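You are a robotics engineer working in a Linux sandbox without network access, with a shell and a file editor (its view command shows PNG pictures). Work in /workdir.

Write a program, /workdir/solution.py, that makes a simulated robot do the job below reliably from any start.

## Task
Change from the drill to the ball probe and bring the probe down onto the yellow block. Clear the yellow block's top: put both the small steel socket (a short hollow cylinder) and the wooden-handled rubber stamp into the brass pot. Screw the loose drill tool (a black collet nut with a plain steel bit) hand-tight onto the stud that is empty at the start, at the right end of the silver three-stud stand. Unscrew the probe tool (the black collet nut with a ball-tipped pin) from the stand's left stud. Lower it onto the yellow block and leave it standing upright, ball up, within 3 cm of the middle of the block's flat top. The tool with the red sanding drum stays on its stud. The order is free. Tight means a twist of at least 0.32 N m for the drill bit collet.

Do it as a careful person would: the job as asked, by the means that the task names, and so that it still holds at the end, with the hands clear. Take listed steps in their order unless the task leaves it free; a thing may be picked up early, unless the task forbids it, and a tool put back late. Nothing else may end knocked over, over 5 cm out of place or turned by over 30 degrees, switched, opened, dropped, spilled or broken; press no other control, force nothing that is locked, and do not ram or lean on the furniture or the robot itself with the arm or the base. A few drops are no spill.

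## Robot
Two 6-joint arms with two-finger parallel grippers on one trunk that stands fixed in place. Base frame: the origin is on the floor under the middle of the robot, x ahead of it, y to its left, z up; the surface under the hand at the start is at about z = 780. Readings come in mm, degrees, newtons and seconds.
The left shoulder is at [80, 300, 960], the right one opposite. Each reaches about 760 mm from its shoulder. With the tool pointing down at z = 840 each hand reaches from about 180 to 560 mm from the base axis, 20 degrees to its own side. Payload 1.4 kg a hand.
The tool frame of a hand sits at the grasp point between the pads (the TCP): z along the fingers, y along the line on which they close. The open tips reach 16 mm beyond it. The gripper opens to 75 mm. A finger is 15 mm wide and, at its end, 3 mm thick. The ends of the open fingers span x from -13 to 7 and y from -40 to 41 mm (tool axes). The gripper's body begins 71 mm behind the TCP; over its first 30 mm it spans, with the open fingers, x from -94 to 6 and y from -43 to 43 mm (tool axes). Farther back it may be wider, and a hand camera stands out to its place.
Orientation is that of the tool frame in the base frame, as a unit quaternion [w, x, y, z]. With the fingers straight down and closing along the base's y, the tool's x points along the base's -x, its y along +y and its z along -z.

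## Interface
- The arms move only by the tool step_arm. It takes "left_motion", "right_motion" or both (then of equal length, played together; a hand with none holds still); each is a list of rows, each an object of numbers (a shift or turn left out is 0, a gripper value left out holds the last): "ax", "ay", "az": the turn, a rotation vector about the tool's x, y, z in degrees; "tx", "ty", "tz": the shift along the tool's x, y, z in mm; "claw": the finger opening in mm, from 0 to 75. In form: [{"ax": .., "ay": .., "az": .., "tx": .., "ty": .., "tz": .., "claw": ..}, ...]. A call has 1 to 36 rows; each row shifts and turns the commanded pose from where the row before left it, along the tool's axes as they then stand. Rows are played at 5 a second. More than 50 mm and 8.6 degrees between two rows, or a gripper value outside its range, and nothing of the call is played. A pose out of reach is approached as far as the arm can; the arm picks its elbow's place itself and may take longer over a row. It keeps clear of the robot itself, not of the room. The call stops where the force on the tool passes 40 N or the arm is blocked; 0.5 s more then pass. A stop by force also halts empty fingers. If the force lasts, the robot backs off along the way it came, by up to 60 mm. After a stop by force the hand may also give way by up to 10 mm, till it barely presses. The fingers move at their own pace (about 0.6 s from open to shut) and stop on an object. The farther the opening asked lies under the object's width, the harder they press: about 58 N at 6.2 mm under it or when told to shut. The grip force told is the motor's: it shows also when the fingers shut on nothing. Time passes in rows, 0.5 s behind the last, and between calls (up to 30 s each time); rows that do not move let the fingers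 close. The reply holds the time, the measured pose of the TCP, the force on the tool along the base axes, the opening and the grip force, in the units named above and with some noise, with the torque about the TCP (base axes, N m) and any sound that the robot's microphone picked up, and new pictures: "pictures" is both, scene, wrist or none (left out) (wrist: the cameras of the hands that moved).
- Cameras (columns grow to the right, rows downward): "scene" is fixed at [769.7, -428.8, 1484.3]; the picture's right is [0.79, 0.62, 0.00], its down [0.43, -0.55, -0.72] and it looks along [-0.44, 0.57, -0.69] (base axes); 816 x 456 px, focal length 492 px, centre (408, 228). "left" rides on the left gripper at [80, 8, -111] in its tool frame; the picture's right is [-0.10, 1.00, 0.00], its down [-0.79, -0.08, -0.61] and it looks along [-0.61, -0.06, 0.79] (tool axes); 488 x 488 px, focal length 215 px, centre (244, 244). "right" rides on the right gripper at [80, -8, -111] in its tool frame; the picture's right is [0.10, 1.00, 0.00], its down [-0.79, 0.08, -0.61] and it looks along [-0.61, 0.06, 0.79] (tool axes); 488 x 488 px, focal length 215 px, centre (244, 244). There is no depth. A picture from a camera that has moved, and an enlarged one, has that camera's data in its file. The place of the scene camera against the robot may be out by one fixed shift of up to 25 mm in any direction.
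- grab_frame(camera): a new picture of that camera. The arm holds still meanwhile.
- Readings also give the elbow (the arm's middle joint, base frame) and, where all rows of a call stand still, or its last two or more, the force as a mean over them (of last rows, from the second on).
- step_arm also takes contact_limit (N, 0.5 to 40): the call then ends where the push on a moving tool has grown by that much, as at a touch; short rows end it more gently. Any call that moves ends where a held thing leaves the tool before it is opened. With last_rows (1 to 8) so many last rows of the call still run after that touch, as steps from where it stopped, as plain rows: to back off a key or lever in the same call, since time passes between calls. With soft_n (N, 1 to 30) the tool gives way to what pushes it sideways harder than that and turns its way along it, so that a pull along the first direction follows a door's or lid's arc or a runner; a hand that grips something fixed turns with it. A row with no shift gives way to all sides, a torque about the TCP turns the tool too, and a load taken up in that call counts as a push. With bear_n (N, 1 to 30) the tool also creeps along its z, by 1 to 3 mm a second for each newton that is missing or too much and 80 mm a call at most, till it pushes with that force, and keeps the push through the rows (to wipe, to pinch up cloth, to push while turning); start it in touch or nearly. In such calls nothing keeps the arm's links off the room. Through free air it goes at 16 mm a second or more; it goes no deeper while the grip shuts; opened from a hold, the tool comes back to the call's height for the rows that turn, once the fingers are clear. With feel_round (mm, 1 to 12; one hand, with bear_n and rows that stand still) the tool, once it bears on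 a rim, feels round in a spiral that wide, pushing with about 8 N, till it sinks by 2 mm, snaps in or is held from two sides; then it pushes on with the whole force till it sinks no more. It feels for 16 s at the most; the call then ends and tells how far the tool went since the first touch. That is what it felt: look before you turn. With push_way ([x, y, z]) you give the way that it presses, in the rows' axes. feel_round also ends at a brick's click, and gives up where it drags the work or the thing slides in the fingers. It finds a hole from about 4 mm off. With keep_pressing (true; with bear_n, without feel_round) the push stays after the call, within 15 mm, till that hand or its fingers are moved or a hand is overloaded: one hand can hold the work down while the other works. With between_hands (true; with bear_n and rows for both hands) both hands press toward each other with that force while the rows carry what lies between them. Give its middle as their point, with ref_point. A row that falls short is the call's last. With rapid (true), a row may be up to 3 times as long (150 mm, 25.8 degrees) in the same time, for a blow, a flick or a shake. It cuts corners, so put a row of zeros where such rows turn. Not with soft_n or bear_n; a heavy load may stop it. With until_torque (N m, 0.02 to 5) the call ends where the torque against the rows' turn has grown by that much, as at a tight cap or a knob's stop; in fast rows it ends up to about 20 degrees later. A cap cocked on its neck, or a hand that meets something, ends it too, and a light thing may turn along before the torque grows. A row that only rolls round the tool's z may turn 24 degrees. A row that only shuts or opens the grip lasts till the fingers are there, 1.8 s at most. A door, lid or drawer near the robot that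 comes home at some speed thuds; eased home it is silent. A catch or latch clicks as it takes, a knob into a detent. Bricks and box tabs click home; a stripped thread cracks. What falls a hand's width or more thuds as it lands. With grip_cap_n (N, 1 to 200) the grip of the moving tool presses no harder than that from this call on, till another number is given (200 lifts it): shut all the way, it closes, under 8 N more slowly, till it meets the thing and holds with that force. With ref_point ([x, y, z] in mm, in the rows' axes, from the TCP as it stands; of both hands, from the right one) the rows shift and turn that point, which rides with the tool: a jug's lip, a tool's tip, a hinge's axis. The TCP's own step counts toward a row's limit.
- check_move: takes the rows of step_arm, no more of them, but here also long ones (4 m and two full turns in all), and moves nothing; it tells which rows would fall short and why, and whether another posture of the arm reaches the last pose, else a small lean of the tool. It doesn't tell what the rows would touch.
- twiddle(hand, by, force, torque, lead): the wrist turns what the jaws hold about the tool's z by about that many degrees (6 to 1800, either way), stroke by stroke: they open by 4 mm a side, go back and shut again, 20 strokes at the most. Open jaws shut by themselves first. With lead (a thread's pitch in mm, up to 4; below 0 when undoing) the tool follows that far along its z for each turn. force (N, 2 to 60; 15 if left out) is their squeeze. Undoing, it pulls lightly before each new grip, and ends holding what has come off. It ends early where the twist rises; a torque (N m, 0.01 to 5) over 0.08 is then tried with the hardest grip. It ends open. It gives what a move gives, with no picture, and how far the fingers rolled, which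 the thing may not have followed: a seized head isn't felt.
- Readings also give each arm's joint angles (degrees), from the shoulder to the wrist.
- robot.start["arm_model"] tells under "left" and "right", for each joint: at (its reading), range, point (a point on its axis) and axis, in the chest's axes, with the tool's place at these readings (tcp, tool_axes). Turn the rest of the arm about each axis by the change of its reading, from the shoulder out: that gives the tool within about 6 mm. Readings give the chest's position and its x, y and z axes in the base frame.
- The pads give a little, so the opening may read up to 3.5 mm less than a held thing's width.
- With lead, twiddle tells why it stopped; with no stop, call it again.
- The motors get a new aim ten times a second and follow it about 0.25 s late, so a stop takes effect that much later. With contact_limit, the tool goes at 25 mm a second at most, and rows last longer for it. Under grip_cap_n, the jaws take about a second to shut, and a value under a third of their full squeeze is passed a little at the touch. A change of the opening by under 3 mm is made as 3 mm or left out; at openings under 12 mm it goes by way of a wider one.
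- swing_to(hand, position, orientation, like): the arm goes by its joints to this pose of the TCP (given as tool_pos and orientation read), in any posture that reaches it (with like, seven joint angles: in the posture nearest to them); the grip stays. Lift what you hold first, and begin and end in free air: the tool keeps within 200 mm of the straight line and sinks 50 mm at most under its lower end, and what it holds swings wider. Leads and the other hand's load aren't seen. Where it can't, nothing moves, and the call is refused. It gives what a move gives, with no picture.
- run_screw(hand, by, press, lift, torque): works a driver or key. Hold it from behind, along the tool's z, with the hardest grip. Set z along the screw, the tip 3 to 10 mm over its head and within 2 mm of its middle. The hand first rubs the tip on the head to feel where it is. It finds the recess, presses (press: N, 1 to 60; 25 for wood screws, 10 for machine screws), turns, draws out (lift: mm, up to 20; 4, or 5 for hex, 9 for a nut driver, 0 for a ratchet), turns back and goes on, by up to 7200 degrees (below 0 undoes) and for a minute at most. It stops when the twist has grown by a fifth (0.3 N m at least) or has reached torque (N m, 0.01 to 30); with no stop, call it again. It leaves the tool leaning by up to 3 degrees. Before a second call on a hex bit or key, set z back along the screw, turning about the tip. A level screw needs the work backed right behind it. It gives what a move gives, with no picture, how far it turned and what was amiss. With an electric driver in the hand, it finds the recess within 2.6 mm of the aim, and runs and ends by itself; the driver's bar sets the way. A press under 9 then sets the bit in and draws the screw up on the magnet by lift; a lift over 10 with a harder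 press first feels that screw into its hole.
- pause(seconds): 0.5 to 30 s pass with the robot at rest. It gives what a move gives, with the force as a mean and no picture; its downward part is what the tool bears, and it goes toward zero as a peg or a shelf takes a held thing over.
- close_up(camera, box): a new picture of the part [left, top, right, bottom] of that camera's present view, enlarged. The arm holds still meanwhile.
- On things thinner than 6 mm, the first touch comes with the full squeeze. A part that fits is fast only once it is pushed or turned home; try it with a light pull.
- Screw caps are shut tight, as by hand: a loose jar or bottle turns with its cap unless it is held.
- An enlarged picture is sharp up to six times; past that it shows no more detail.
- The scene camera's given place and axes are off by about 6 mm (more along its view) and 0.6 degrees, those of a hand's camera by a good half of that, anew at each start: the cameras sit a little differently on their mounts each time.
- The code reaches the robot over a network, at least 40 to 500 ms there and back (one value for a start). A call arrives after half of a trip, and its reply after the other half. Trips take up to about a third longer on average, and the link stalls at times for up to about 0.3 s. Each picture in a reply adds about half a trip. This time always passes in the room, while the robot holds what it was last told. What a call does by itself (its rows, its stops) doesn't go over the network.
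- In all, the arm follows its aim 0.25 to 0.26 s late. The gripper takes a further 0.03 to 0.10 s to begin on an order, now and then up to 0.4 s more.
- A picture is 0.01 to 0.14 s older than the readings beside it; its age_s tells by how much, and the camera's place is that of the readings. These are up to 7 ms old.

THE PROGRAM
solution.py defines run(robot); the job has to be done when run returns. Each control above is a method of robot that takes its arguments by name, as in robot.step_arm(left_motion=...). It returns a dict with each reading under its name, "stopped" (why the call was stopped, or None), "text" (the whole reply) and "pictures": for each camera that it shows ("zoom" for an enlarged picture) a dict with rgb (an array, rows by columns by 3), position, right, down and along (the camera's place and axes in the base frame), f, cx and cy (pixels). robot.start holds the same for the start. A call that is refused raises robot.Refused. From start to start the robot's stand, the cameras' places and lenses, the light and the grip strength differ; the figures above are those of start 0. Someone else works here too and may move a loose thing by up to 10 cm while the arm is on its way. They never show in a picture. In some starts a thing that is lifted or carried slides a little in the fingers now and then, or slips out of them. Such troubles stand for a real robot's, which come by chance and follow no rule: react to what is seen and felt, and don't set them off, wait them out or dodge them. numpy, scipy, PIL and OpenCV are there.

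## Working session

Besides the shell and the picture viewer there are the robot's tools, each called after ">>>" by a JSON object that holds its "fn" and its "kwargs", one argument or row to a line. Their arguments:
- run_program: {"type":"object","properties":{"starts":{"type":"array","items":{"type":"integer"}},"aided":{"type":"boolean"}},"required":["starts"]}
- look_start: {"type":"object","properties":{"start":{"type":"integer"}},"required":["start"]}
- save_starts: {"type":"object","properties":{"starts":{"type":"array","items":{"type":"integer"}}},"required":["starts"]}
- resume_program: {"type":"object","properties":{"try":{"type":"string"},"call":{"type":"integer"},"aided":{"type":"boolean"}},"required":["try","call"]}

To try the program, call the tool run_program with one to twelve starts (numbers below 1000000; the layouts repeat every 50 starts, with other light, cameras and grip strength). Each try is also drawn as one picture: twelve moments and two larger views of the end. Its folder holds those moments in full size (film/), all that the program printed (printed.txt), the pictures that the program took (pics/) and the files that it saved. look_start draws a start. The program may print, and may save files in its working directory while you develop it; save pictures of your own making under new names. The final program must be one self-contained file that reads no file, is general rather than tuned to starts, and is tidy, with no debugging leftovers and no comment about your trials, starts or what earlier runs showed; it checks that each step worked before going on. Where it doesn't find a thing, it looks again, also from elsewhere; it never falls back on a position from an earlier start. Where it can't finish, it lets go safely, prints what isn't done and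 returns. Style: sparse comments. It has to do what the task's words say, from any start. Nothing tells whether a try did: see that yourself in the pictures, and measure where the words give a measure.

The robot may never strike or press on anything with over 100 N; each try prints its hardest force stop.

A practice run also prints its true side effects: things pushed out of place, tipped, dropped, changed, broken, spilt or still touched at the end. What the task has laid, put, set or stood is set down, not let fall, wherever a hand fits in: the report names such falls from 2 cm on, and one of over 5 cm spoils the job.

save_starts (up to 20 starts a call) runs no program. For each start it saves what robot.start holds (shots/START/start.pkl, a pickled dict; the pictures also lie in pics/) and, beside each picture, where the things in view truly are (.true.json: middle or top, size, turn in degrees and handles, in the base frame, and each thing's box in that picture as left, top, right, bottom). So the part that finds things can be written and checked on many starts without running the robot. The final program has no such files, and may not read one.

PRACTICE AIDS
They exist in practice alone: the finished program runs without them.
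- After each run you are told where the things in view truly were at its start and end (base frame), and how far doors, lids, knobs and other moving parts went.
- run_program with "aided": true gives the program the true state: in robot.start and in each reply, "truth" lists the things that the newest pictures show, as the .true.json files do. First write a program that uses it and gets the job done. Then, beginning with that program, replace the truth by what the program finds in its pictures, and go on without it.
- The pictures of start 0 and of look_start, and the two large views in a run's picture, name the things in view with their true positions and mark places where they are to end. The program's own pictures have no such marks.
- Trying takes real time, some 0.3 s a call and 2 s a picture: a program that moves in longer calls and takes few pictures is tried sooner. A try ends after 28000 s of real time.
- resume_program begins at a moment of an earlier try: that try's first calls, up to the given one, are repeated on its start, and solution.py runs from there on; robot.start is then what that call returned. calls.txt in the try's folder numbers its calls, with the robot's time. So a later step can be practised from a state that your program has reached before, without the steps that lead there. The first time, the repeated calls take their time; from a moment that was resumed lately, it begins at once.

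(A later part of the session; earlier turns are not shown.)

```bash
cd /workdir; ls; wc -l src/*; cat src/a_geom.py src/b_vision.py
```

```text
dev
pics
runs
shots
solution.py
src
start0
summ.py
  274 src/a_geom.py
  209 src/b_vision.py
  277 src/c_arm.py
  185 src/d_cell.py
  425 src/e_job.py
 1370 total
"""Clears the yellow block into the brass pot, mounts the drill tool and stands the probe tool on the block.

Lengths are in mm and angles in degrees. Things are found by fitting their outlines to the pictures;
the stand serves as the target on which both arms are calibrated.
"""
import itertools

import cv2
import numpy as np
from scipy.optimize import least_squares, minimize
from scipy.spatial import ConvexHull, cKDTree
from scipy.spatial.transform import Rotation

TABLE = 780.0
STRAIGHT_ELBOW = 14.0
X, Y, Z = np.eye(3)


class Trouble(Exception):
    pass


class Moved(Trouble):
    pass


# ---------------------------------------------------------------- geometry

def norm(v):
    return np.linalg.norm(v, axis=-1)


def unit(v):
    return v / np.maximum(norm(v), 1e-9)[..., None]


def turn(vector):
    return Rotation.from_rotvec(np.array(vector, float), degrees=True).as_matrix()


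def turn_of(R):
    return Rotation.from_matrix(R).as_rotvec(degrees=True)


def angle(a, b):
    return np.degrees(np.arctan2(norm(np.cross(a, b)), a @ b))


def swing(a, b):
    return turn(unit(np.cross(a, b)) * angle(a, b))


def wrap(degrees, period=360):
    return (degrees + period / 2) % period - period / 2


def bearing(v):
    return np.degrees(np.arctan2(v[1], v[0]))


def square(axes):
    u, _, vt = np.linalg.svd(np.array(axes, float).T)
    return u @ vt


def aimed(heading, tilt):
    """Hand orientation: fingers down, then tilted forward along the heading."""
    return turn(Z * heading) @ turn(-Y * tilt) @ np.diag([-1.0, 1, -1])


def grid(centre, reach, step):
    k = np.arange(-(reach // step), reach // step + 1) * step
    cells = np.array(list(itertools.product(k, k)), float)
    return cells[norm(cells) <= reach] + np.asarray(centre)[:2]


class Pose:
    def __init__(self, p=(0, 0, 0), R=np.eye(3)):
        self.p, self.R = np.array(p, float), R

    def __matmul__(self, other):
        if isinstance(other, Pose):
            return Pose(self.p + self.R @ other.p, self.R @ other.R)
        return np.asarray(other, float) @ self.R.T + self.p

    def __add__(self, shift):
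        return Pose(self.p + shift, self.R)

    @property
    def inv(self):
        return Pose(-self.p @ self.R, self.R.T)

    @property
    def axis(self):
        return self.R[:, 2]

    def moved(self, twist):
        return Pose(self.p + twist[:3], turn(twist[3:]) @ self.R)

    def twist_to(self, other):
        return np.r_[other.p - self.p, turn_of(other.R @ self.R.T)]

    def turned_about(self, point, vector):
        R = turn(vector)
        return Pose(point + R @ (self.p - point), R @ self.R)


def along(a, b, step):
    n = max(1, round(norm(b - a) / step))
    return a + np.outer((np.arange(n) + 0.5) / n, b - a), np.tile(unit(b - a), (n, 1))


def joined(pieces):
    return [np.concatenate(column) for column in zip(*pieces)]


class Lathe:
    """Solid of revolution from (radius, height) pairs; rings are further circles that show as edges."""

    def __init__(self, profile, rings=()):
        self.profile, self.rings = np.array(profile, float), rings
        self.radius, self.top = self.profile.max(0)
        self.bottom = self.profile[0, 1]

    @staticmethod
    def circle(r, z, step):
        a = np.linspace(0, 2 * np.pi, max(10, int(6.3 * r / step)), endpoint=False)
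        return np.c_[r * np.cos(a), r * np.sin(a), 0 * a + z], np.c_[-np.sin(a), np.cos(a), 0 * a]

    def edges(self, eye, step):
        pieces = [self.circle(r, z, step) for r, z in self.rings]
        away, azimuth = max(norm(eye[:2]), 1e-6), np.arctan2(eye[1], eye[0])
        rim = np.vstack([(0, self.bottom), self.profile, (0, self.top)])
        for before, (r, z), after in zip(rim, rim[1:], rim[2:]):
            (r0, z0), (r1, z1) = (r, z) - before, after - (r, z)
            if r > 0.5:
                P, T = self.circle(r, z, step)
                out, up = P[:, :2] @ eye[:2] / r - r, eye[2] - z
                seen = (z0 * out > r0 * up) ^ (z1 * out > r1 * up)
                pieces.append((P[seen], T[seen]))
            if z1 > 0 and abs(cos := (r + r1 * (eye[2] - z) / z1) / away) < 1:
                for a in azimuth + np.arccos(cos) * np.array([1, -1]):
                    radial = np.array([np.cos(a), np.sin(a), 0])
                    pieces.append(along(r * radial + z * Z, (r + r1) * radial + (z + z1) * Z, step))
        return joined(pieces)

    def hides(self, P, eye):
        way = unit(eye - P)
        middle = (self.top + self.bottom) / 2 * Z - P
        size = np.hypot(self.radius, (self.top - self.bottom) / 2)
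        near = norm(np.cross(middle, way)) < size
        start = np.maximum((middle * way).sum(1) - size, 0.6)[near]
        ray = P[near, None] + way[near, None] * (start[:, None] + 2 * size * np.linspace(0, 1, 40) ** 1.5)[..., None]
        heights = self.profile[:, 1] + 1e-6 * np.arange(len(self.profile))
        hidden = np.zeros(len(P), bool)
        hidden[near] = (norm(ray[..., :2]) < np.interp(ray[..., 2], heights, self.profile[:, 0], 0, 0) - 0.02).any(1)
        return hidden

    def distance(self, P):
        rz = np.c_[norm(P[:, :2]), P[:, 2]]
        rim = np.vstack([(0, self.bottom), self.profile, (0, self.top)])
        side, offset = np.diff(rim, axis=0), rz[:, None] - rim[:-1]
        t = np.clip((offset * side).sum(2) / np.maximum((side ** 2).sum(1), 1e-9), 0, 1)
        gap = norm(offset - t[..., None] * side).min(1)
        return np.where(rz[:, 0] < np.interp(rz[:, 1], *self.profile.T[::-1], 0, 0), -gap, gap)

    def skin(self, step):
        rim = np.vstack([(0, self.bottom), self.profile])
        rings = np.vstack([self.profile] + [along(a, b, step)[0] for a, b in zip(rim, rim[1:])])
        return np.vstack([self.circle(r, z, step)[0] for r, z in rings])


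class Cup(Lathe):
    """Open vessel; distances are to its wall."""

    def distance(self, P):
        wall = np.interp(P[:, 2], *self.profile.T[::-1]) - 1
        return np.hypot(norm(P[:, :2]) - wall, np.maximum(P[:, 2] - self.top, 0)) - 1


class Hull:
    """Convex solid."""

    def __init__(self, corners):
        self.corners = np.array(corners, float)
        hull = ConvexHull(self.corners)
        self.planes, self.faces = hull.equations, hull.simplices
        self.seams = [(*np.delete(hull.simplices[i], k), i, j)
                      for i, others in enumerate(hull.neighbors) for k, j in enumerate(others) if j > i]

    def edges(self, eye, step):
        facing = self.planes @ np.r_[eye, 1] > 0
        ends = [self.corners[[a, b]] for a, b, i, j in self.seams if facing[i] != facing[j]]
        return joined(along(a, b, step) for a, b in ends if norm(b - a) > 4)

    def hides(self, P, eye):
        height = P @ self.planes[:, :3].T + self.planes[:, 3] + 0.05
        rate = (eye - P) @ self.planes[:, :3].T
        t = -height / np.where(abs(rate) < 1e-9, 1e-9, rate)
        return np.where(rate < 0, t, 0).max(1).clip(0) < np.where(rate >= 0, t, 1).min(1).clip(max=1)

    def distance(self, P):
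        return (P @ self.planes[:, :3].T + self.planes[:, 3]).max(1)

    def skin(self, step):
        points = []
        for a, b, c in self.corners[self.faces]:
            n = int(max(norm(b - a), norm(c - a), norm(c - b)) / step) + 1
            points += [a + (i * (b - a) + j * (c - a)) / n for i in range(n + 1) for j in range(n + 1 - i)]
        points = np.vstack([self.corners, points])
        return points[np.unique((points / step).round(), axis=0, return_index=True)[1]]


def box(low, high, chamfer=0.0):
    middle, half = np.add(high, low) / 2, np.subtract(high, low) / 2
    return Hull([middle + sign * (half - chamfer * (1 - keep))
                 for sign in np.array(list(itertools.product((-1, 1), repeat=3))) for keep in np.eye(3)])


class Thing:
    """Rigid set of shapes; spots are points that show one of its colours."""

    def __init__(self, name, parts, colours=(), spots=(), pose=None):
        self.name, self.pose, self.lost = name, pose, False
        self.colours, self.spots = colours, np.array(spots, float)
        self.parts = [part if isinstance(part, tuple) else (part, np.zeros(3)) for part in parts]
        self.skin = np.vstack([shape.skin(7) + at for shape, at in self.parts])
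        self.centre = (self.skin.min(0) + self.skin.max(0)) / 2
        self.size = norm(self.skin - self.centre).max()

    def hides(self, P, eye, pose=None):
        back = (pose or self.pose).inv
        return np.any([shape.hides(back @ P - at, back @ eye - at) for shape, at in self.parts], axis=0)

    def distance(self, P):
        local = self.pose.inv @ P
        local = local[norm(local - self.centre) < self.size + 40]
        return min(shape.distance(local - at).min() for shape, at in self.parts) if len(local) else 40.0

    def outline(self, pose, eye, step):
        local = pose.inv @ eye
        P, T = joined((P + at, T) for shape, at in self.parts for P, T in [shape.edges(local - at, step)])
        seen = ~self.hides(P, local, Pose())
        return pose @ P[seen], T[seen] @ pose.R.T


# ---------------------------------------------------------------- shapes of the parts and of the hand

NUT = [(18.1, 0), (20.8, 2), (20.8, 15.8), (16.9, 22)]
DRILL = Lathe(NUT + [(3, 22), (3, 72), (0, 74)])
PROBE = Lathe(NUT + [(13, 22), (13, 42), (11, 44), (2, 44), (2, 66), (4.8, 70), (3.5, 72.5), (0, 74.5)])
DRUM = Lathe(NUT + [(3, 22), (3, 45), (11, 45), (11, 73), (10, 74)])
STUD = Lathe([(14.75, 16), (14.75, 42)])
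PLATE = box((-35, -135, 0), (35, 135, 16), 1.9)
STUD_PITCH, NUT_SEAT = 85.0, 36.0
POT = Cup([(36.1, 0), (41.8, 80)], rings=[(41.8, 80), (40, 80)])
POT_FLOOR, STAMP_SEAT = 5.0, 20.0
SOCKET = Lathe([(8.9, 0), (8.9, 28)], rings=[(8.7, 28), (6.8, 28)])
STAMP = [box((-13.5, -29, 0), (13.5, 29, 3.5), 0.3), box((-15.6, -30.8, 3), (15.6, 30.8, 17), 1.5),
         Lathe([(8.7, 17), (7.2, 36.6), (12.4, 49.7), (15.5, 58), (15.8, 66.3), (14.3, 70.8), (8.6, 75), (0.6, 78.7)])]

# Finger in the tool frame, y from its pad: the edges that the hand camera sees, and cuts (z, back x, thickness).
FINGER_EDGE = np.array([(7, 21.8, -48), (6.6, 16.9, -35.2), (5.9, 7.4, -10.3), (5.9, 2.7, 15.5), (5.5, 1.6, 16.9),
                        (4.5, 0.4, 17.2), (-5, 0.2, 17.2), (-12.5, 0, 7.4), (-25.1, 0.6, -5.2), (-46.1, 2, -29.3)])
FINGER_CUTS = [(17, -5.5, 2.5), (-10, -30, 7.5), (-35, -54, 17), (-50, -90, 23), (-71, -94, 27)]
FINGER = [[Hull([(x, side * y, z) for z, back, thick in cuts for x, y in ((6, 0), (6, thick), (back, 0), (back, thick / 2))])
           for cuts in zip(FINGER_CUTS, FINGER_CUTS[1:])] for side in (1, -1)]
PALM = [box((-94, -43, -101), (7, 43, -61)), box((-76, -32, -190), (-12, 32, -101))]
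BOOM = [box((-12, -14, -122), (70, 14, -106)), box((66, -24, -136), (102, 24, -98))]


def hand_parts(opening):
    fingers = [(piece, side * opening / 2 * Y) for side, pieces in zip((1, -1), FINGER) for piece in pieces]
    return fingers + [(piece, np.zeros(3)) for piece in PALM]


# ---------------------------------------------------------------- vision

# Ranges of brightness, hue and saturation.
ANY = (-999, 999)
BRICK, BRASS, WOOD = (ANY, (8, 38), (0.36, 9)), (ANY, (58, 100), (0.4, 9)), (ANY, (35, 66), (0.25, 9))
YELLOW, BLACK, STEEL = (ANY, (45, 110), (0.2, 9)), ((-9, 0.1), ANY, (-1, 0.15)), (ANY, ANY, (-1, 0.27))
DARK = ((-9, -0.8), ANY, ANY)


class View:
    """A picture with its camera pose (x right, y down, z along) and what blocks its sight."""

    def __init__(self, picture, pose=None, grey=np.zeros(3), blockers=()):
        self.pose = pose or Pose(picture["position"], square([picture[k] for k in ("right", "down", "along")]))
        self.f, self.c = picture["f"], np.array([picture["cx"], picture["cy"]]) - 0.5
        self.log = cv2.GaussianBlur(np.log(picture["rgb"].astype(np.float32) + 20), (0, 0), 0.8)
        self.extent = np.array(self.log.shape[1::-1])
        self.grey, self.blockers = grey, list(blockers)

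    def project(self, P):
        local = self.pose.inv @ P
        return self.c + self.f * local[..., :2] / np.maximum(local[..., 2:], 1)

    def rays(self, uv):
        return np.concatenate([(uv - self.c) / self.f, np.ones_like(uv[..., :1])], -1) @ self.pose.R.T

    def cast(self, uv, plane):
        rays = self.rays(uv)
        return self.pose.p + rays * ((plane.p - self.pose.p) @ plane.axis / (rays @ plane.axis))[..., None]

    def scale(self, point):
        return self.f / max((point - self.pose.p) @ self.pose.axis, 40)

    def shows(self, P, others=()):
        uv = self.project(P)
        seen = ((uv > 2) & (uv < self.extent - 3)).all(-1)
        for thing in [*self.blockers, *others]:
            seen[seen] = ~thing.hides(P[seen], self.pose.p)
        return seen

    def sample(self, uv):
        uv = uv.astype(np.float32)
        return cv2.remap(self.log, uv[..., 0], uv[..., 1], cv2.INTER_LINEAR, borderMode=cv2.BORDER_REPLICATE)

    def normals(self, P, T):
        uv = self.project(P)
        t = unit(self.project(P + 0.1 * T) - uv)
        return uv, np.c_[-t[:, 1], t[:, 0]]

    def tones(self):
        """Brightness against the picture's median, hue (0 red, 90 yellow) and saturation."""
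        r, g, b = np.moveaxis(cv2.blur(self.log, (3, 3)) - self.grey, -1, 0)
        return g - np.median(g), np.degrees(np.arctan2(g - b, r - g)), np.hypot(r - g, g - b)

    def mask(self, *colours):
        """Pixels that have any of the colours; all pixels if none is given."""
        tones = self.tones()
        inside = [np.all([(tone > low) & (tone < high) for tone, (low, high) in zip(tones, colour)], axis=0)
                  for colour in colours or [(ANY, ANY, ANY)]]
        return np.any(inside, axis=0)

    def edge_maps(self, pixels):
        """Edge strength in eight directions, spread over that many pixels."""
        smooth = cv2.GaussianBlur(self.log, (0, 0), max(0.5, pixels / 5))
        gx, gy = (cv2.Sobel(smooth, -1, *d) * max(1, pixels / 5) / 8 for d in ((1, 0), (0, 1)))
        across = [np.minimum(norm(gx * np.cos(a) + gy * np.sin(a)) / 0.08, 1) for a in np.arange(8) * np.pi / 8]
        spread = np.ones((2 * int(pixels / 2) + 1,) * 2)
        return np.array([cv2.dilate((across[k] - 0.8 * across[k - 4]).astype(np.float32), spread) for k in range(8)])

    def nearest_edges(self, uv, normal, reach):
        """Offset and weight of the best edge along each normal; edges that run askew do not count."""
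        steps = np.arange(-reach - 1, reach + 1.01, 0.5)
        line = uv[:, None] + normal[:, None] * steps[:, None]
        sideways = normal[:, None, ::-1] * (1.5, -1.5)
        profiles = [self.sample(line + k * sideways) for k in (-1, 0, 1)]
        profile, skew = sum(profiles) / 3, norm(profiles[0] - profiles[2])[:, 1:-1] / 3
        slope, steps = norm(profile[:, 2:] - profile[:, :-2]), steps[2:-2]
        before, here, after = slope[:, :-2], slope[:, 1:-1], slope[:, 2:]
        peaks = (here >= before) & (here > after) & (skew[:, 1:-1] < 0.55 * here)
        merit = np.minimum(here, 0.2) * peaks * np.exp(-1.5 * (steps / reach) ** 2)
        best = np.arange(len(uv)), merit.argmax(1)
        a, b, c = before[best], here[best], after[best]
        offset = steps[best[1]] + 0.25 * (a - c) / np.minimum(a - 2 * b + c, -1e-6)
        found = merit[best] > 0.015
        return np.where(found, offset, 0), np.minimum(b / 0.1, 1) * found


def align(outline, pose, views, sd, reaches, prior=None):
    """Fits a pose so that outline(pose, view) lies on edges; gives it, the share that does and its information."""
    prior, stiffness = prior or pose, np.diag(1 / np.square(sd))
    for reach in reaches:
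        matches = []
        for view in views:
            P, T = outline(pose, view)
            if len(P) > 5:
                scale = view.scale(P.mean(0))
                uv, normal = view.normals(P, T)
                pixels = np.clip(reach * scale, 2, 30)
                offset, weight = view.nearest_edges(uv, normal, pixels)
                matches.append((view, pose.inv @ P, uv + normal * offset[:, None], normal, weight, pixels, scale))
        if not matches:
            return pose, 0.0, stiffness
        for _ in range(3):
            info, pull, hits = np.zeros((6, 6)), stiffness @ pose.twist_to(prior), []
            for view, local, target, normal, weight, pixels, scale in matches:
                P = pose @ local
                uv = view.project(P)
                miss = ((target - uv) * normal).sum(1)
                rate = np.stack([((view.project(P + 0.01 * e) - uv) * normal).sum(1) / 0.01 for e in np.eye(3)], 1)
                J = np.c_[rate, np.radians(np.cross(P - pose.p, rate))]
                w = weight / (1 + (miss / (0.4 * pixels)) ** 2) ** 2 / (0.6 * pixels) ** 2
                info, pull = info + J.T @ (J * w[:, None]), pull + J.T @ (w * miss)
                hits.append((abs(miss) < max(1.0, 0.35 * scale)) & (weight > 0.2))
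            pose = pose.moved(np.linalg.solve(info + stiffness, pull))
    return pose, np.concatenate(hits).mean(), info


def fit(thing, pose, views, sd, others=(), reaches=(4, 3, 2, 1.2, 0.8), prior=None):
    def outline(pose, view):
        step = max(1.0, 2 / view.scale(pose @ thing.centre), thing.size / 60)
        P, T = thing.outline(pose, view.pose.p, step)
        seen = view.shows(P, others)
        return P[seen], T[seen]

    return align(outline, pose, views, sd, reaches, prior)


def lookup(image, uv, *layer):
    u, v = np.moveaxis(uv.round().astype(int), -1, 0)
    h, w = image.shape[-2:]
    return image[(*layer, v.clip(0, h - 1), u.clip(0, w - 1))] * ((u >= 0) & (u < w) & (v >= 0) & (v < h))


def edge_scores(view, maps, P, T, shifts):
    """Mean edge strength under the outline for each shift of it."""
    normal = view.normals(P, T)[1]
    way = np.round(np.arctan2(normal[:, 1], normal[:, 0]) * 8 / np.pi).astype(int) % 8
    return lookup(maps, view.project(P + shifts[:, None]), way).mean(1)


def scan(thing, view, places, attitudes, step, count, mask):
    """The best few poses among all attitudes shifted to all places, by edges and colour."""
    places = places[view.shows(places + attitudes[0] @ thing.centre)]
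    maps, scored = {}, []
    cells = np.unique((places + 25) // 50, axis=0, return_inverse=True)[1].ravel()
    for cell, attitude in itertools.product(np.unique(cells), attitudes):
        here = places[cells == cell]
        colour = lookup(mask, view.project(attitude @ thing.spots + here[:, None])).mean(1)
        here, colour = here[colour > 0.45], colour[colour > 0.45]
        if len(here):
            middle = attitude + here.mean(0)
            pixels = 2 * int(np.clip(step * view.scale(middle.p) / 2 + 0.5, 1, 8)) + 1
            if pixels not in maps:
                maps[pixels] = view.edge_maps(pixels)
            P, T = thing.outline(middle, view.pose.p, max(2.0, thing.size / 20))
            score = edge_scores(view, maps[pixels], P, T, here - here.mean(0)) * (0.5 + colour / 2)
            scored += [(score[i], attitude + here[i]) for i in np.argsort(-score)[:12]]
    best = []
    for _, pose in sorted(scored, key=lambda item: -item[0]):
        gaps = [other.twist_to(pose) for other in best]
        if all(norm(gap[:3]) > 2 * step or norm(gap[3:]) > 20 for gap in gaps):
            best.append(pose)
        if len(best) == count:
            break
    return best


def detect(thing, view, places, attitudes, step, sd, others=(), colour=(), guesses=(), count=4, shown=0.4):
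    """Pose, share of the outline found and information of the best match."""
    best, mask = (None, 0.0, None), view.mask(*colour)
    reaches = [r * max(1, step / 3) for r in (4, 3, 2)] + [2, 1.2, 0.8]
    for guess in [*guesses, *scan(thing, view, places, attitudes, step, count, mask)]:
        pose, share, info = fit(thing, guess, [view], sd, others, reaches)
        share *= min(1, view.shows(thing.outline(pose, view.pose.p, thing.size / 15)[0], others).mean() / shown)
        spots = pose @ thing.spots[view.shows(pose @ thing.spots, others)]
        if share > best[1] and (not colour or lookup(mask, view.project(spots)).sum() > 0.4 * len(thing.spots)):
            best = pose, share, info
    return best


def finger_outline(opening):
    lines = [(FINGER_EDGE + opening / 2 * Y) * (1, side, 1) for side in (1, -1)]
    return joined(along(a, b, 1.0) for line in lines for a, b in zip(line, line[1:]))


def find_fingers(view, opening):
    """Shift of the fingers from where a view in the tool frame should show them, and the share of their edges found."""
    P, T = finger_outline(opening)
    depths = np.arange(-16, 17, 2.0)[:, None] * view.pose.axis
    shifts = ((grid((0, 0), 12, 1.0) @ view.pose.R[:, :2].T)[:, None] + depths).reshape(-1, 3)
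    scores = edge_scores(view, view.edge_maps(3), P[::3], T[::3], shifts)
    pose, share, _ = align(lambda pose, view: (pose @ P, T), Pose(shifts[scores.argmax()]), [view],
                           [5] * 3 + [0.01] * 3, (1.5, 1, 0.7, 0.7))
    return pose.p, share


def ring_pixels(view, others):
    """Pixels of long dark grey lines on bright yellow."""
    light, _, saturation = view.tones()
    yellow = view.mask(YELLOW)
    level = np.percentile(light[yellow], 75) if yellow.any() else 0
    yellow &= light > level - 0.45
    disc = cv2.getStructuringElement(cv2.MORPH_ELLIPSE, (27, 27))
    dark = (cv2.morphologyEx(yellow.astype(np.uint8), cv2.MORPH_CLOSE, disc) > 0) & (light < level - 0.55) & (saturation < 0.26)
    _, labels, stats, _ = cv2.connectedComponentsWithStats(dark.astype(np.uint8))
    uv = np.argwhere(dark & (norm(stats[:, 2:4]) > 60)[labels])[:, ::-1].astype(float)
    return uv[view.shows(view.cast(uv, Pose((TABLE + 55) * Z)), others)]
```

```bash
cd /workdir; cat src/c_arm.py
```

```text
# ---------------------------------------------------------------- arm

NO_ERROR = np.zeros(9)
SLACK = np.array([0.14, 0.7, 0.33, 0.18, 0.13, 0.14])


class Arm:
    """One arm. Poses are true poses: the readings with the calibrated joint and base errors taken out."""

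    def __init__(self, cell, side):
        self.cell, self.side = cell, side
        self.sign = 1 if side == "left" else -1
        model, chest = cell.reading["arm_model"][side], cell.reading["chest position"]
        self.real = norm(np.array(model["axis"])) > 0.5
        self.zero, self.limits, self.axes, points = (np.array(model[k])[self.real] for k in ("at", "range", "axis", "point"))
        self.points, self.axes = points + chest, unit(self.axes)
        self.cross = [np.cross(np.eye(3), axis) for axis in self.axes]
        self.tool = Pose(np.add(model["tcp"], chest), square(model["tool_axes"]))
        self.error, self.lead = NO_ERROR, np.zeros(6)
        self.wide = View(cell.reading["pictures"][side])
        self.mount = self.pose.inv @ self.wide.pose
        self.lens = self.mount.p
        palm = np.median(self.wide.log[-50:-10, 220:268], axis=(0, 1))
        self.grey = palm - palm[1] - (0.03, 0, -0.05)
        self.home, self.away = Pose((290, self.sign * 360, 980), aimed(self.sign * 15, 10)), False
        self.held, self.grip, self.fixes, self.bodies = None, None, [], {}

    def reads(self, key):
        return np.array(self.cell.reading[f"{self.side}_{key}"], float)

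    @property
    def joints(self):
        q = self.reads("joint angles")[self.real]
        tool, J = self.forward(q, NO_ERROR)
        return q + J[:3].T @ np.linalg.solve(J[:3] @ J[:3].T + 4 * np.eye(3), self.reads("tool_pos") - tool.p)

    @property
    def opening(self):
        return float(self.reads("grip_width"))

    @property
    def pose(self):
        return self.forward(self.joints)[0]

    @property
    def heading(self):
        return wrap(bearing(self.pose.R @ Y) - 90)

    def forward(self, q, error=None):
        error = self.error if error is None else error
        link, axes, points = Pose(error[6:]), [], []
        for axis, K, point, a in zip(self.axes, self.cross, self.points, np.radians(q + error[:6] - self.zero)):
            axes.append(link.R @ axis)
            points.append(link @ point)
            R = np.eye(3) + np.sin(a) * K + (1 - np.cos(a)) * K @ K
            link = link @ Pose(point - R @ point, R)
        tool = link @ self.tool
        return tool, np.vstack([np.radians(np.cross(axes, tool.p - points)).T, np.transpose(axes)])

    def solve(self, pose, spare=22.0, q=None):
        """Joint angles for a pose with the elbow bent that much beyond straight, or None."""
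        low, high = self.limits[:, 0] + 2, self.limits[:, 1] - 2
        low[2] = STRAIGHT_ELBOW + spare
        weight = np.array([1, 1, 1, 4, 4, 4])
        if q is None:
            q = np.r_[-self.sign * self.heading_to(pose.p), self.zero[1:]]
        for _ in range(16):
            tool, J = self.forward(q)
            miss, J = tool.twist_to(pose) * weight, J * weight[:, None]
            if norm(miss) < 0.03:
                return q
            step = np.linalg.solve(J.T @ J + 0.002 * np.eye(6), J.T @ miss)
            q = np.clip(q + step * min(1, 30 / abs(step).max()), low, high)
        return None

    def heading_to(self, point):
        return bearing(point - self.points[0])

    def body(self, opening):
        key = round(opening / 2)
        if key not in self.bodies:
            self.bodies[key] = np.vstack([shape.skin(9 if shape in PALM + BOOM else 4) + at
                                          for shape, at in hand_parts(2 * key) + [(shape, 0) for shape in BOOM]])
        return self.bodies[key]

    def gap(self, P, ignore=()):
        return min(40, P[:, 2].min() - TABLE, *(thing.distance(P) for thing in self.cell.things() if thing not in ignore))

    def clearance(self, pose, opening):
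        load = [self.grip @ self.held.skin] if self.held else []
        return self.gap(pose @ np.vstack([self.body(opening), *load]))

    def room(self, pose, opening, ignore=()):
        """Clearance of the hand at its work, where the fingers may come nearer to things than the rest."""
        P = self.body(opening)
        fingers = P[:, 2] > -55
        return min(self.gap(pose @ P[fingers], ignore) + 12, self.gap(pose @ P[~fingers], ignore))

    def choose(self, candidates, opening, ignore=(), rise=25.0, margin=10.0):
        """The best of (cost, pose, ...) that is in reach and free, also that much higher; or None."""
        best = None
        for cost, pose, *rest in sorted(candidates, key=lambda item: item[0]):
            if best and cost > best[0]:
                break
            if (q := self.solve(pose, 19)) is not None and self.solve(pose + rise * Z, 19, q) is not None:
                room = self.room(pose, opening, ignore)
                cost += 2 * max(0, margin + 8 - room) + 0.8 * max(0, STRAIGHT_ELBOW + 42 - q[2])
                if room > margin and (not best or cost < best[0]):
                    best = cost, pose, *rest
        return best

    def play(self, rows, **options):
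        reply = self.cell.call("step_arm", **{f"{self.side}_motion": rows}, **options)
        if self.held and self.opening < 10:
            lost, self.held = self.held, None
            lost.pose, lost.lost = self.pose @ self.grip, True
            raise Trouble(f"the {lost.name} slipped out of the fingers")
        return reply["stopped"]

    def follow(self, path, claw=None, lead=True, **options):
        """Runs through joint angles, leading each joint by the slack of its friction; gives the reason if stopped."""
        rows, q, stopped = [], self.joints, None
        last = self.forward(q + self.lead, NO_ERROR)[0]
        for target in path:
            moves = lead & ((abs(target - q) > 0.1) | ((target - q) * self.lead > 0.9 * SLACK * abs(target - q)))
            self.lead, q = np.where(moves, SLACK * np.sign(target - q), self.lead), np.where(moves, target, q)
            pose = self.forward(target + self.lead, NO_ERROR)[0]
            step, last = last.inv @ pose, pose
            n = int(max(norm(step.p) / 48, norm(turn_of(step.R)) / 8.4)) + 1
            part = turn(turn_of(step.R) / n)
            for k in range(n):
                values = np.r_[step.p / n @ np.linalg.matrix_power(part, k), turn_of(part)]
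                rows.append(dict(zip(("tx", "ty", "tz", "ax", "ay", "az"), values.tolist())))
        if claw is not None:
            rows[0]["claw"] = float(np.clip(claw, 0, 75))
        while rows and not stopped:
            stopped, rows = self.play(rows[:36], **options), rows[36:]
        if not stopped:
            self.lead = np.clip(self.lead + path[-1] - self.joints, -SLACK, SLACK)
        return stopped

    def through(self, poses, **options):
        path = [self.joints]
        for pose in poses:
            path.append(self.solve(pose, 3, path[-1]))
            if path[-1] is None:
                raise Trouble(f"the {self.side} arm does not reach {pose.p.round()}")
        return self.follow(path[1:], **options)

    def line(self, goal, step=15.0, **options):
        start = self.pose
        twist = start.twist_to(goal)
        n = int(max(norm(twist[:3]) / step, norm(twist[3:]) / 6)) + 1
        return self.through([start.moved(twist * (k + 1) / n) for k in range(n)], **options)

    def settle(self, goal, within=1.0, tries=5):
        """Small moves till the hand is that near, twice that in height."""
        for _ in range(tries):
            if norm(self.pose.twist_to(goal) * (1, 1, 0.5, 1, 1, 0.5)) < within or self.line(goal):
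                break

    def feel(self, way, most, first=4.0):
        """Moves up or down by that way, or till it is held back by most mm; gives the way made and that lag."""
        start, sign, asked, made = self.pose.p[2], np.sign(way), 0.0, 0.0
        while made < abs(way) and asked - made < most + 8 * (-sign * self.reads("contact_force")[2] < 3.5):
            step = 4.0 if asked else first
            if self.line(self.pose + sign * step * Z, 5, lead=not asked):
                raise Trouble(f"the {self.side} hand was stopped")
            asked, made = asked + step, sign * (self.pose.p[2] - start)
        return made, asked - made

    def ease(self, lag):
        """Takes a push away without lifting the hand."""
        if lag > 4:
            self.line(self.pose + (lag - 3) * Z, lead=False)

    def upright(self, place, heading):
        """Hand pose that stands the held thing on a place."""
        back = self.grip.inv
        return place @ Pose(R=turn(Z * (heading + 90 - bearing(place.R @ back.R @ Y)))) @ back

    def claw(self, opening, **options):
        self.play([{"claw": float(np.clip(opening, 0, 75))}, {}], **options)

    def above(self, pose, rise):
        """The pose that much higher, drawn in as far as the reach asks."""
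        inward = unit((self.points[0] - pose.p) * (1, 1, 0))
        for back in range(0, 200, 8):
            if self.solve(higher := pose + Z * max(0, rise) + inward * back, 18) is not None:
                return higher
        return pose

    def route(self, goal, opening):
        """The lowest path to the goal that keeps clear of everything, slower where things are near."""
        start, end = self.pose, self.solve(goal, 12)
        if end is None:
            return None
        room = [self.clearance(pose, opening) for pose in (start, goal)]
        best = (-4.0, None)
        for height in [0, *np.arange(min(start.p[2], goal.p[2]) + 25, 1060, 25)]:
            high = [self.solve(self.above(pose, height - pose.p[2]), 3) for pose in (start, goal) if height]
            stops = [self.joints, *high, end]
            if any(q is None for q in stops):
                continue
            path, worst = [], 0.0
            for a, b in zip(stops, stops[1:]):
                t, pose, gap = 0.0, self.forward(a)[0], 10.0
                while t < 1 and worst > best[0] and abs(b - a).max() > 0.3:
                    speed = self.forward(a + t * (b - a))[1] @ (b - a)
                    t = min(1, t + 1 / max(norm(speed[:3]) / np.clip(gap, 10, 32), norm(speed[3:]) / 6))
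                    path.append(a + t * (b - a))
                    pose = self.forward(path[-1])[0]
                    gap = self.clearance(pose, opening)
                    need = min(22, *(r + 0.3 * norm(pose.p - at.p) for r, at in zip(room, (start, goal))))
                    worst = min(worst, gap - need)
                path += path[-1:] * (b is not end)
            if worst > best[0]:
                best = worst, path or [end]
            if worst > -1:
                break
        return best[1]

    def travel(self, goal, claw=None):
        if goal is not self.home:
            self.away = True
            self.cell.other(self).park()
        for _ in range(3):
            path = self.route(goal, max(self.opening, claw or 0))
            if path is None:
                break
            stopped = self.follow(path, claw)
            if not stopped and norm(self.pose.p - goal.p) < 20:
                return
        raise Trouble(f"the {self.side} arm has no free way to {goal.p.round()}")

    def park(self):
        if self.away:
            self.travel(self.home)
        self.away = False

    def look(self, point=None, reach=50.0):
        """A picture from the hand, enlarged to show that much around the point."""
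        for _ in range(3):
            self.wide.pose = self.pose @ self.mount
            picture = self.cell.picture(self.side, self.wide, point, reach)
            if norm(self.forward(self.joints, NO_ERROR)[0] @ self.lens - picture["position"]) < 1:
                break
            self.cell.call("pause", seconds=0.5)
        pose = self.pose
        blockers = [Thing("hand", hand_parts(self.opening), pose=pose)]
        if self.held:
            self.held.pose = pose @ self.grip
            blockers.append(self.held)
        return View(picture, pose @ self.mount, self.grey, blockers)

    def look_in_hand(self, point, reach):
        view = self.look(self.pose @ point, reach)
        view.pose, view.blockers[0].pose = self.mount, Pose()
        del view.blockers[1:]
        return view

    def calibrate_mount(self):
        shift, share = find_fingers(self.look_in_hand(np.array([-5, 0, -8]), 85), self.opening)
        if share > 0.8:
            self.mount = self.mount + -shift
        return share > 0.8

    def viewpoint(self, point, distance, zenith, aside=0.0):
        """A free pose from which the point shows above the fingers."""
        for more, farther in itertools.product(range(0, 50, 8), (0, 40, 90)):
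            R = aimed(self.heading_to(point) + aside, zenith + more - 17)
            pose = Pose(point - R @ (self.mount.p + (distance + farther) * (turn(-17 * Y) @ Z)), R)
            if self.solve(pose) is not None and self.clearance(pose, 75) > 25:
                return pose
        raise Trouble(f"the {self.side} hand has no view of {np.round(point)}")
```

```bash
cd /workdir; cat src/d_cell.py
```

```text
# ---------------------------------------------------------------- the work place

SEEN = 0.5


def ring_spots(*circles):
    return np.vstack([Lathe.circle(r, z, 99)[0] for r, z in circles])


class Cell:
    """The robot and what is known of the things in front of it."""

    def __init__(self, robot):
        self.robot, self.reading = robot, dict(robot.start)
        self.scene = View(self.reading["pictures"]["scene"])
        self.arms = self.left, self.right = Arm(self, "left"), Arm(self, "right")
        studs = [(STUD, k * STUD_PITCH * Y) for k in (-1, 0, 1)]
        self.stand = Thing("stand", [PLATE, *studs, (DRUM, NUT_SEAT * Z)], [BRICK], ring_spots((4, NUT_SEAT + 60)))
        self.stud = Thing("stud", [(STUD, -NUT_SEAT * Z)], [STEEL], ring_spots((8, -14)))
        self.probe = Thing("probe tool", [PROBE], [BLACK, DARK], ring_spots((17, 6)))
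        self.drill = Thing("drill tool", [DRILL], [BLACK, DARK], ring_spots((13, 10)))
        self.pot = Thing("brass pot", [POT], [BRASS], ring_spots((25, 20), (25, 60)))
        self.socket = Thing("socket", [SOCKET], [STEEL], ring_spots((4, 28)))
        self.stamp = Thing("stamp", STAMP, [WOOD], [*ring_spots((8, 62)), *((0, y, 10) for y in range(-24, 25, 6))])
        for thing, width, height, pad in ((self.probe, 41.5, 13, (-1, 0, 10)), (self.drill, 41.5, 13, (-1, 0, 10)),
                                          (self.socket, 17.8, 23, (-1, 0, 10)), (self.stamp, 31.5, 62, (-4, 0, 5))):
            thing.width, thing.height, thing.pad = width, height, np.array(pad, float)
        self.block, self.top, self.rim = None, None, None
        self.threaded, self.unscrewed = False, False

    def call(self, control, **arguments):
        reply = getattr(self.robot, control)(**arguments)
        self.reading.update(reply)
        return reply

    def other(self, arm):
        return self.left if arm is self.right else self.right

    def things(self):
        known = self.stand, self.probe, self.drill, self.pot, self.socket, self.stamp, self.block
        return [t for t in known if t and t.pose and not t.lost and all(arm.held is not t for arm in self.arms)]

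    def others(self, thing):
        return [other for other in self.things() if other not in (thing, self.block)]

    def picture(self, camera, wide, point, reach):
        if point is not None:
            half = wide.extent / 2 * np.clip(2 * reach * wide.scale(point) / wide.extent[1], 1 / 6, 1)
            middle = np.clip(wide.project(point), half, wide.extent - half)
            corners = np.r_[middle - half, middle + half].round().astype(int).tolist()
            if half[1] < 0.46 * wide.extent[1]:
                return self.call("close_up", camera=camera, box=corners)["pictures"]["zoom"]
        return self.call("grab_frame", camera=camera)["pictures"][camera]

    def seat(self, k):
        return self.stand.pose @ Pose((0, k * STUD_PITCH, NUT_SEAT))

    def find_stand(self, view, near, reach, yaws):
        full = Thing("stand", [*self.stand.parts, *[(PROBE, STUD_PITCH * Y + NUT_SEAT * Z)] * (not self.unscrewed)], spots=self.stand.spots)
        places = np.array([(*xy, TABLE + dz) for xy in grid(near, reach, 5) for dz in (-14, 0, 14)])
        attitudes = [Pose(R=turn(Z * yaw)) for yaw in yaws]
        pose, share, info = detect(full, view, places, attitudes, 7, [30] * 3 + [6] * 3, colour=self.stand.colours)
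        return (pose, info) if share > SEEN else None

    def sight_stand(self, arm, goal, point):
        """Takes a picture and, if it shows the stand, recalibrates on it."""
        arm.travel(goal)
        view = arm.look(point, 190)
        if self.stand.pose:
            found = self.find_stand(view, self.stand.pose.p, 60, bearing(self.stand.pose.R[:, 0]) + np.arange(-9, 10, 3))
        else:
            found = self.find_stand(view, view.cast(view.c - (0, 100), Pose(TABLE * Z)), 350, range(-32, 33, 4))
        if not found:
            return False
        pose, info = found
        spread = np.linalg.inv(info / 10 + 1e-6 * np.eye(6)) + np.diag([1.5] * 3 + [0.25] * 3) ** 2
        arm.fixes.append((arm.joints, arm.pose.inv @ pose, np.linalg.cholesky(np.linalg.inv(spread)).T))
        self.calibrate(self.stand.pose or pose)
        return True

    def calibrate(self, guess):
        """Solves for the stand's place and both arms' errors so that all sightings agree."""
        def stand(x):
            return Pose((*x[:2], TABLE), turn(Z * x[2]))

        def misses(x):
            rows = []
            for arm, error in zip(self.arms, x[3:].reshape(2, 9)):
                rows.append(error / (0.6, 0.8, 1, 2, 2, 3.5, 4, 4, 5))
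                rows += [weight @ stand(x).twist_to(arm.forward(q, error)[0] @ seen) for q, seen, weight in arm.fixes]
            return np.concatenate(rows)

        x = least_squares(misses, np.r_[guess.p[:2], bearing(guess.R[:, 0]), self.left.error, self.right.error]).x
        self.left.error, self.right.error = x[3:].reshape(2, 9)
        self.stand.pose = stand(x)
        self.probe.pose = self.seat(1)

    def survey(self):
        """Calibrates each arm on the stand and gives views of the bench behind it."""
        views = []
        for arm in self.arms:
            mounted = arm.calibrate_mount()
            arm.line(arm.pose + 60 * Z + -40 * X, 30)
            for x, y in (500, 0), (450, 150), (450, -150), (620, 0):
                mounted = mounted or arm.calibrate_mount()
                point = self.stand.pose.p + 30 * Z if self.stand.pose and not y else np.array([x, y, TABLE])
                if mounted and self.sight_stand(arm, arm.viewpoint(point, 360, 32), None):
                    break
            else:
                raise Trouble("the stand was not found")
            self.sight_stand(arm, arm.viewpoint(self.stand.pose.p + 30 * Z, 270, 42, -10 * arm.sign), self.stand.pose.p + 30 * Z)
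            point = self.stand.pose @ (130, 0, 20)
            self.sight_stand(arm, arm.viewpoint(point, 350, 48), None)
            views.append((arm, arm.joints, arm.look(point + 40 * X, 230)))
            arm.park()
        for arm, q, view in views:
            view.blockers[0].pose = arm.forward(q)[0]
            view.pose = view.blockers[0].pose @ arm.mount
        return [view for *_, view in views]

    def find_block(self, views):
        """Finds the block's top as the plane on which its black ring agrees between the two views."""
        rings = [ring_pixels(view, self.things()) for view in views]
        if min(map(len, rings)) < 300:
            return False
        middle = np.mean([view.cast(ring, Pose((TABLE + 55) * Z)).mean(0) for view, ring in zip(views, rings)], axis=0)
        trees = [cKDTree(ring) for ring in rings]

        def plane(x):
            return Pose((*middle[:2], x[0]), turn((*x[1:], 0)))

        def gaps(x):
            return np.concatenate([trees[1 - k].query(views[1 - k].project(views[k].cast(rings[k][::5], plane(x))))[0] for k in (0, 1)])

        guesses = itertools.product(TABLE + np.arange(20, 110, 4.0), (-4, 0, 4), (0,))
        best = minimize(lambda x: np.log1p(gaps(x) ** 2 / 4).mean(), min(guesses, key=lambda x: gaps(x).clip(max=8).mean()), method="Powell")
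        top, agree = plane(best.x), gaps(best.x) < 2
        if agree.mean() < 0.6:
            return False
        ring = top.inv @ np.vstack([view.cast(ring[::5], top) for view, ring in zip(views, rings)])[agree]
        outline = cv2.convexHull(ring[:, :2].astype(np.float32))
        moments = cv2.moments(outline)
        centre = np.array([moments["m10"], moments["m01"], 0]) / moments["m00"]
        self.top, self.rim = top @ Pose(centre), outline[:, 0] - centre[:2].astype(np.float32)
        edge = cv2.approxPolyDP(self.rim, 2, True)[:, 0]
        corners = [self.top @ np.c_[edge + unit(edge) * wider, np.full(len(edge), z)] for wider, z in ((16, 0), (32, -15), (38, -70))]
        self.block = Thing("yellow block", [Hull(np.vstack(corners))], pose=Pose())
        return True

    def inside_ring(self, point):
        return cv2.pointPolygonTest(self.rim, (self.top.inv @ point)[:2].tolist(), True)

    def spot(self, thing, view, near, reach):
        """Searches a view for the thing on the block and on the table around a place."""
        step = float(np.clip(reach / 25, 1.5, thing.size / 7))
        best = None, 0.0
        for plane in [self.top] * (thing is not self.pot) + [Pose(TABLE * Z)]:
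            places = plane @ np.pad(grid(plane.inv @ near, reach, step), ((0, 0), (0, 1)))
            over = np.array([self.inside_ring(place) for place in places])
            places = places[over > -15 if plane is self.top else over < -35]
            if len(places):
                attitudes = [Pose(R=plane.R @ turn(Z * yaw)) for yaw in (range(0, 180, 12) if thing is self.stamp else [0])]
                sd = [15, 15, 1, 1, 1, 15 if thing is self.stamp else 0.01]
                others = self.others(thing) + [self.block] * (plane is not self.top)
                found = detect(thing, view, places, attitudes, step, sd, others, thing.colours, count=6, shown=0.7)
                if found[0] and all(other.distance(found[0] @ thing.skin) > -4 for other in self.others(thing)):
                    best = max(best, found[:2], key=lambda item: item[1])
        return best

    def refind(self, thing, view, pose, reach, depth=2.5):
        """The thing's pose in a view if it is within reach of the given one, else None."""
        step = max(1.5, reach / 12)
        places = np.array([(*xy, dz) for xy in grid((0, 0), reach, step) for dz in (-1.6 * depth, 0, 1.6 * depth)])
        round_ = thing is not self.stamp
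        attitudes = [pose @ Pose(R=turn(Z * yaw)) for yaw in ([0] if round_ else range(-36, 37, 12))]
        tilt = 0.01 if self.on_stand(pose) else 1
        sd = [8, 8, depth, tilt, tilt, 0.01 if round_ else 15]
        others = [other for other in self.others(thing) if other is not self.stand or not self.on_stand(pose)]
        found, share, _ = detect(thing, view, places, attitudes, step, sd, others, guesses=[pose], count=5)
        return found if share > SEEN + 0.08 else None

    def on_stand(self, pose):
        return any(norm(pose.p - self.seat(k).p) < 12 for k in (-1, 1))
```

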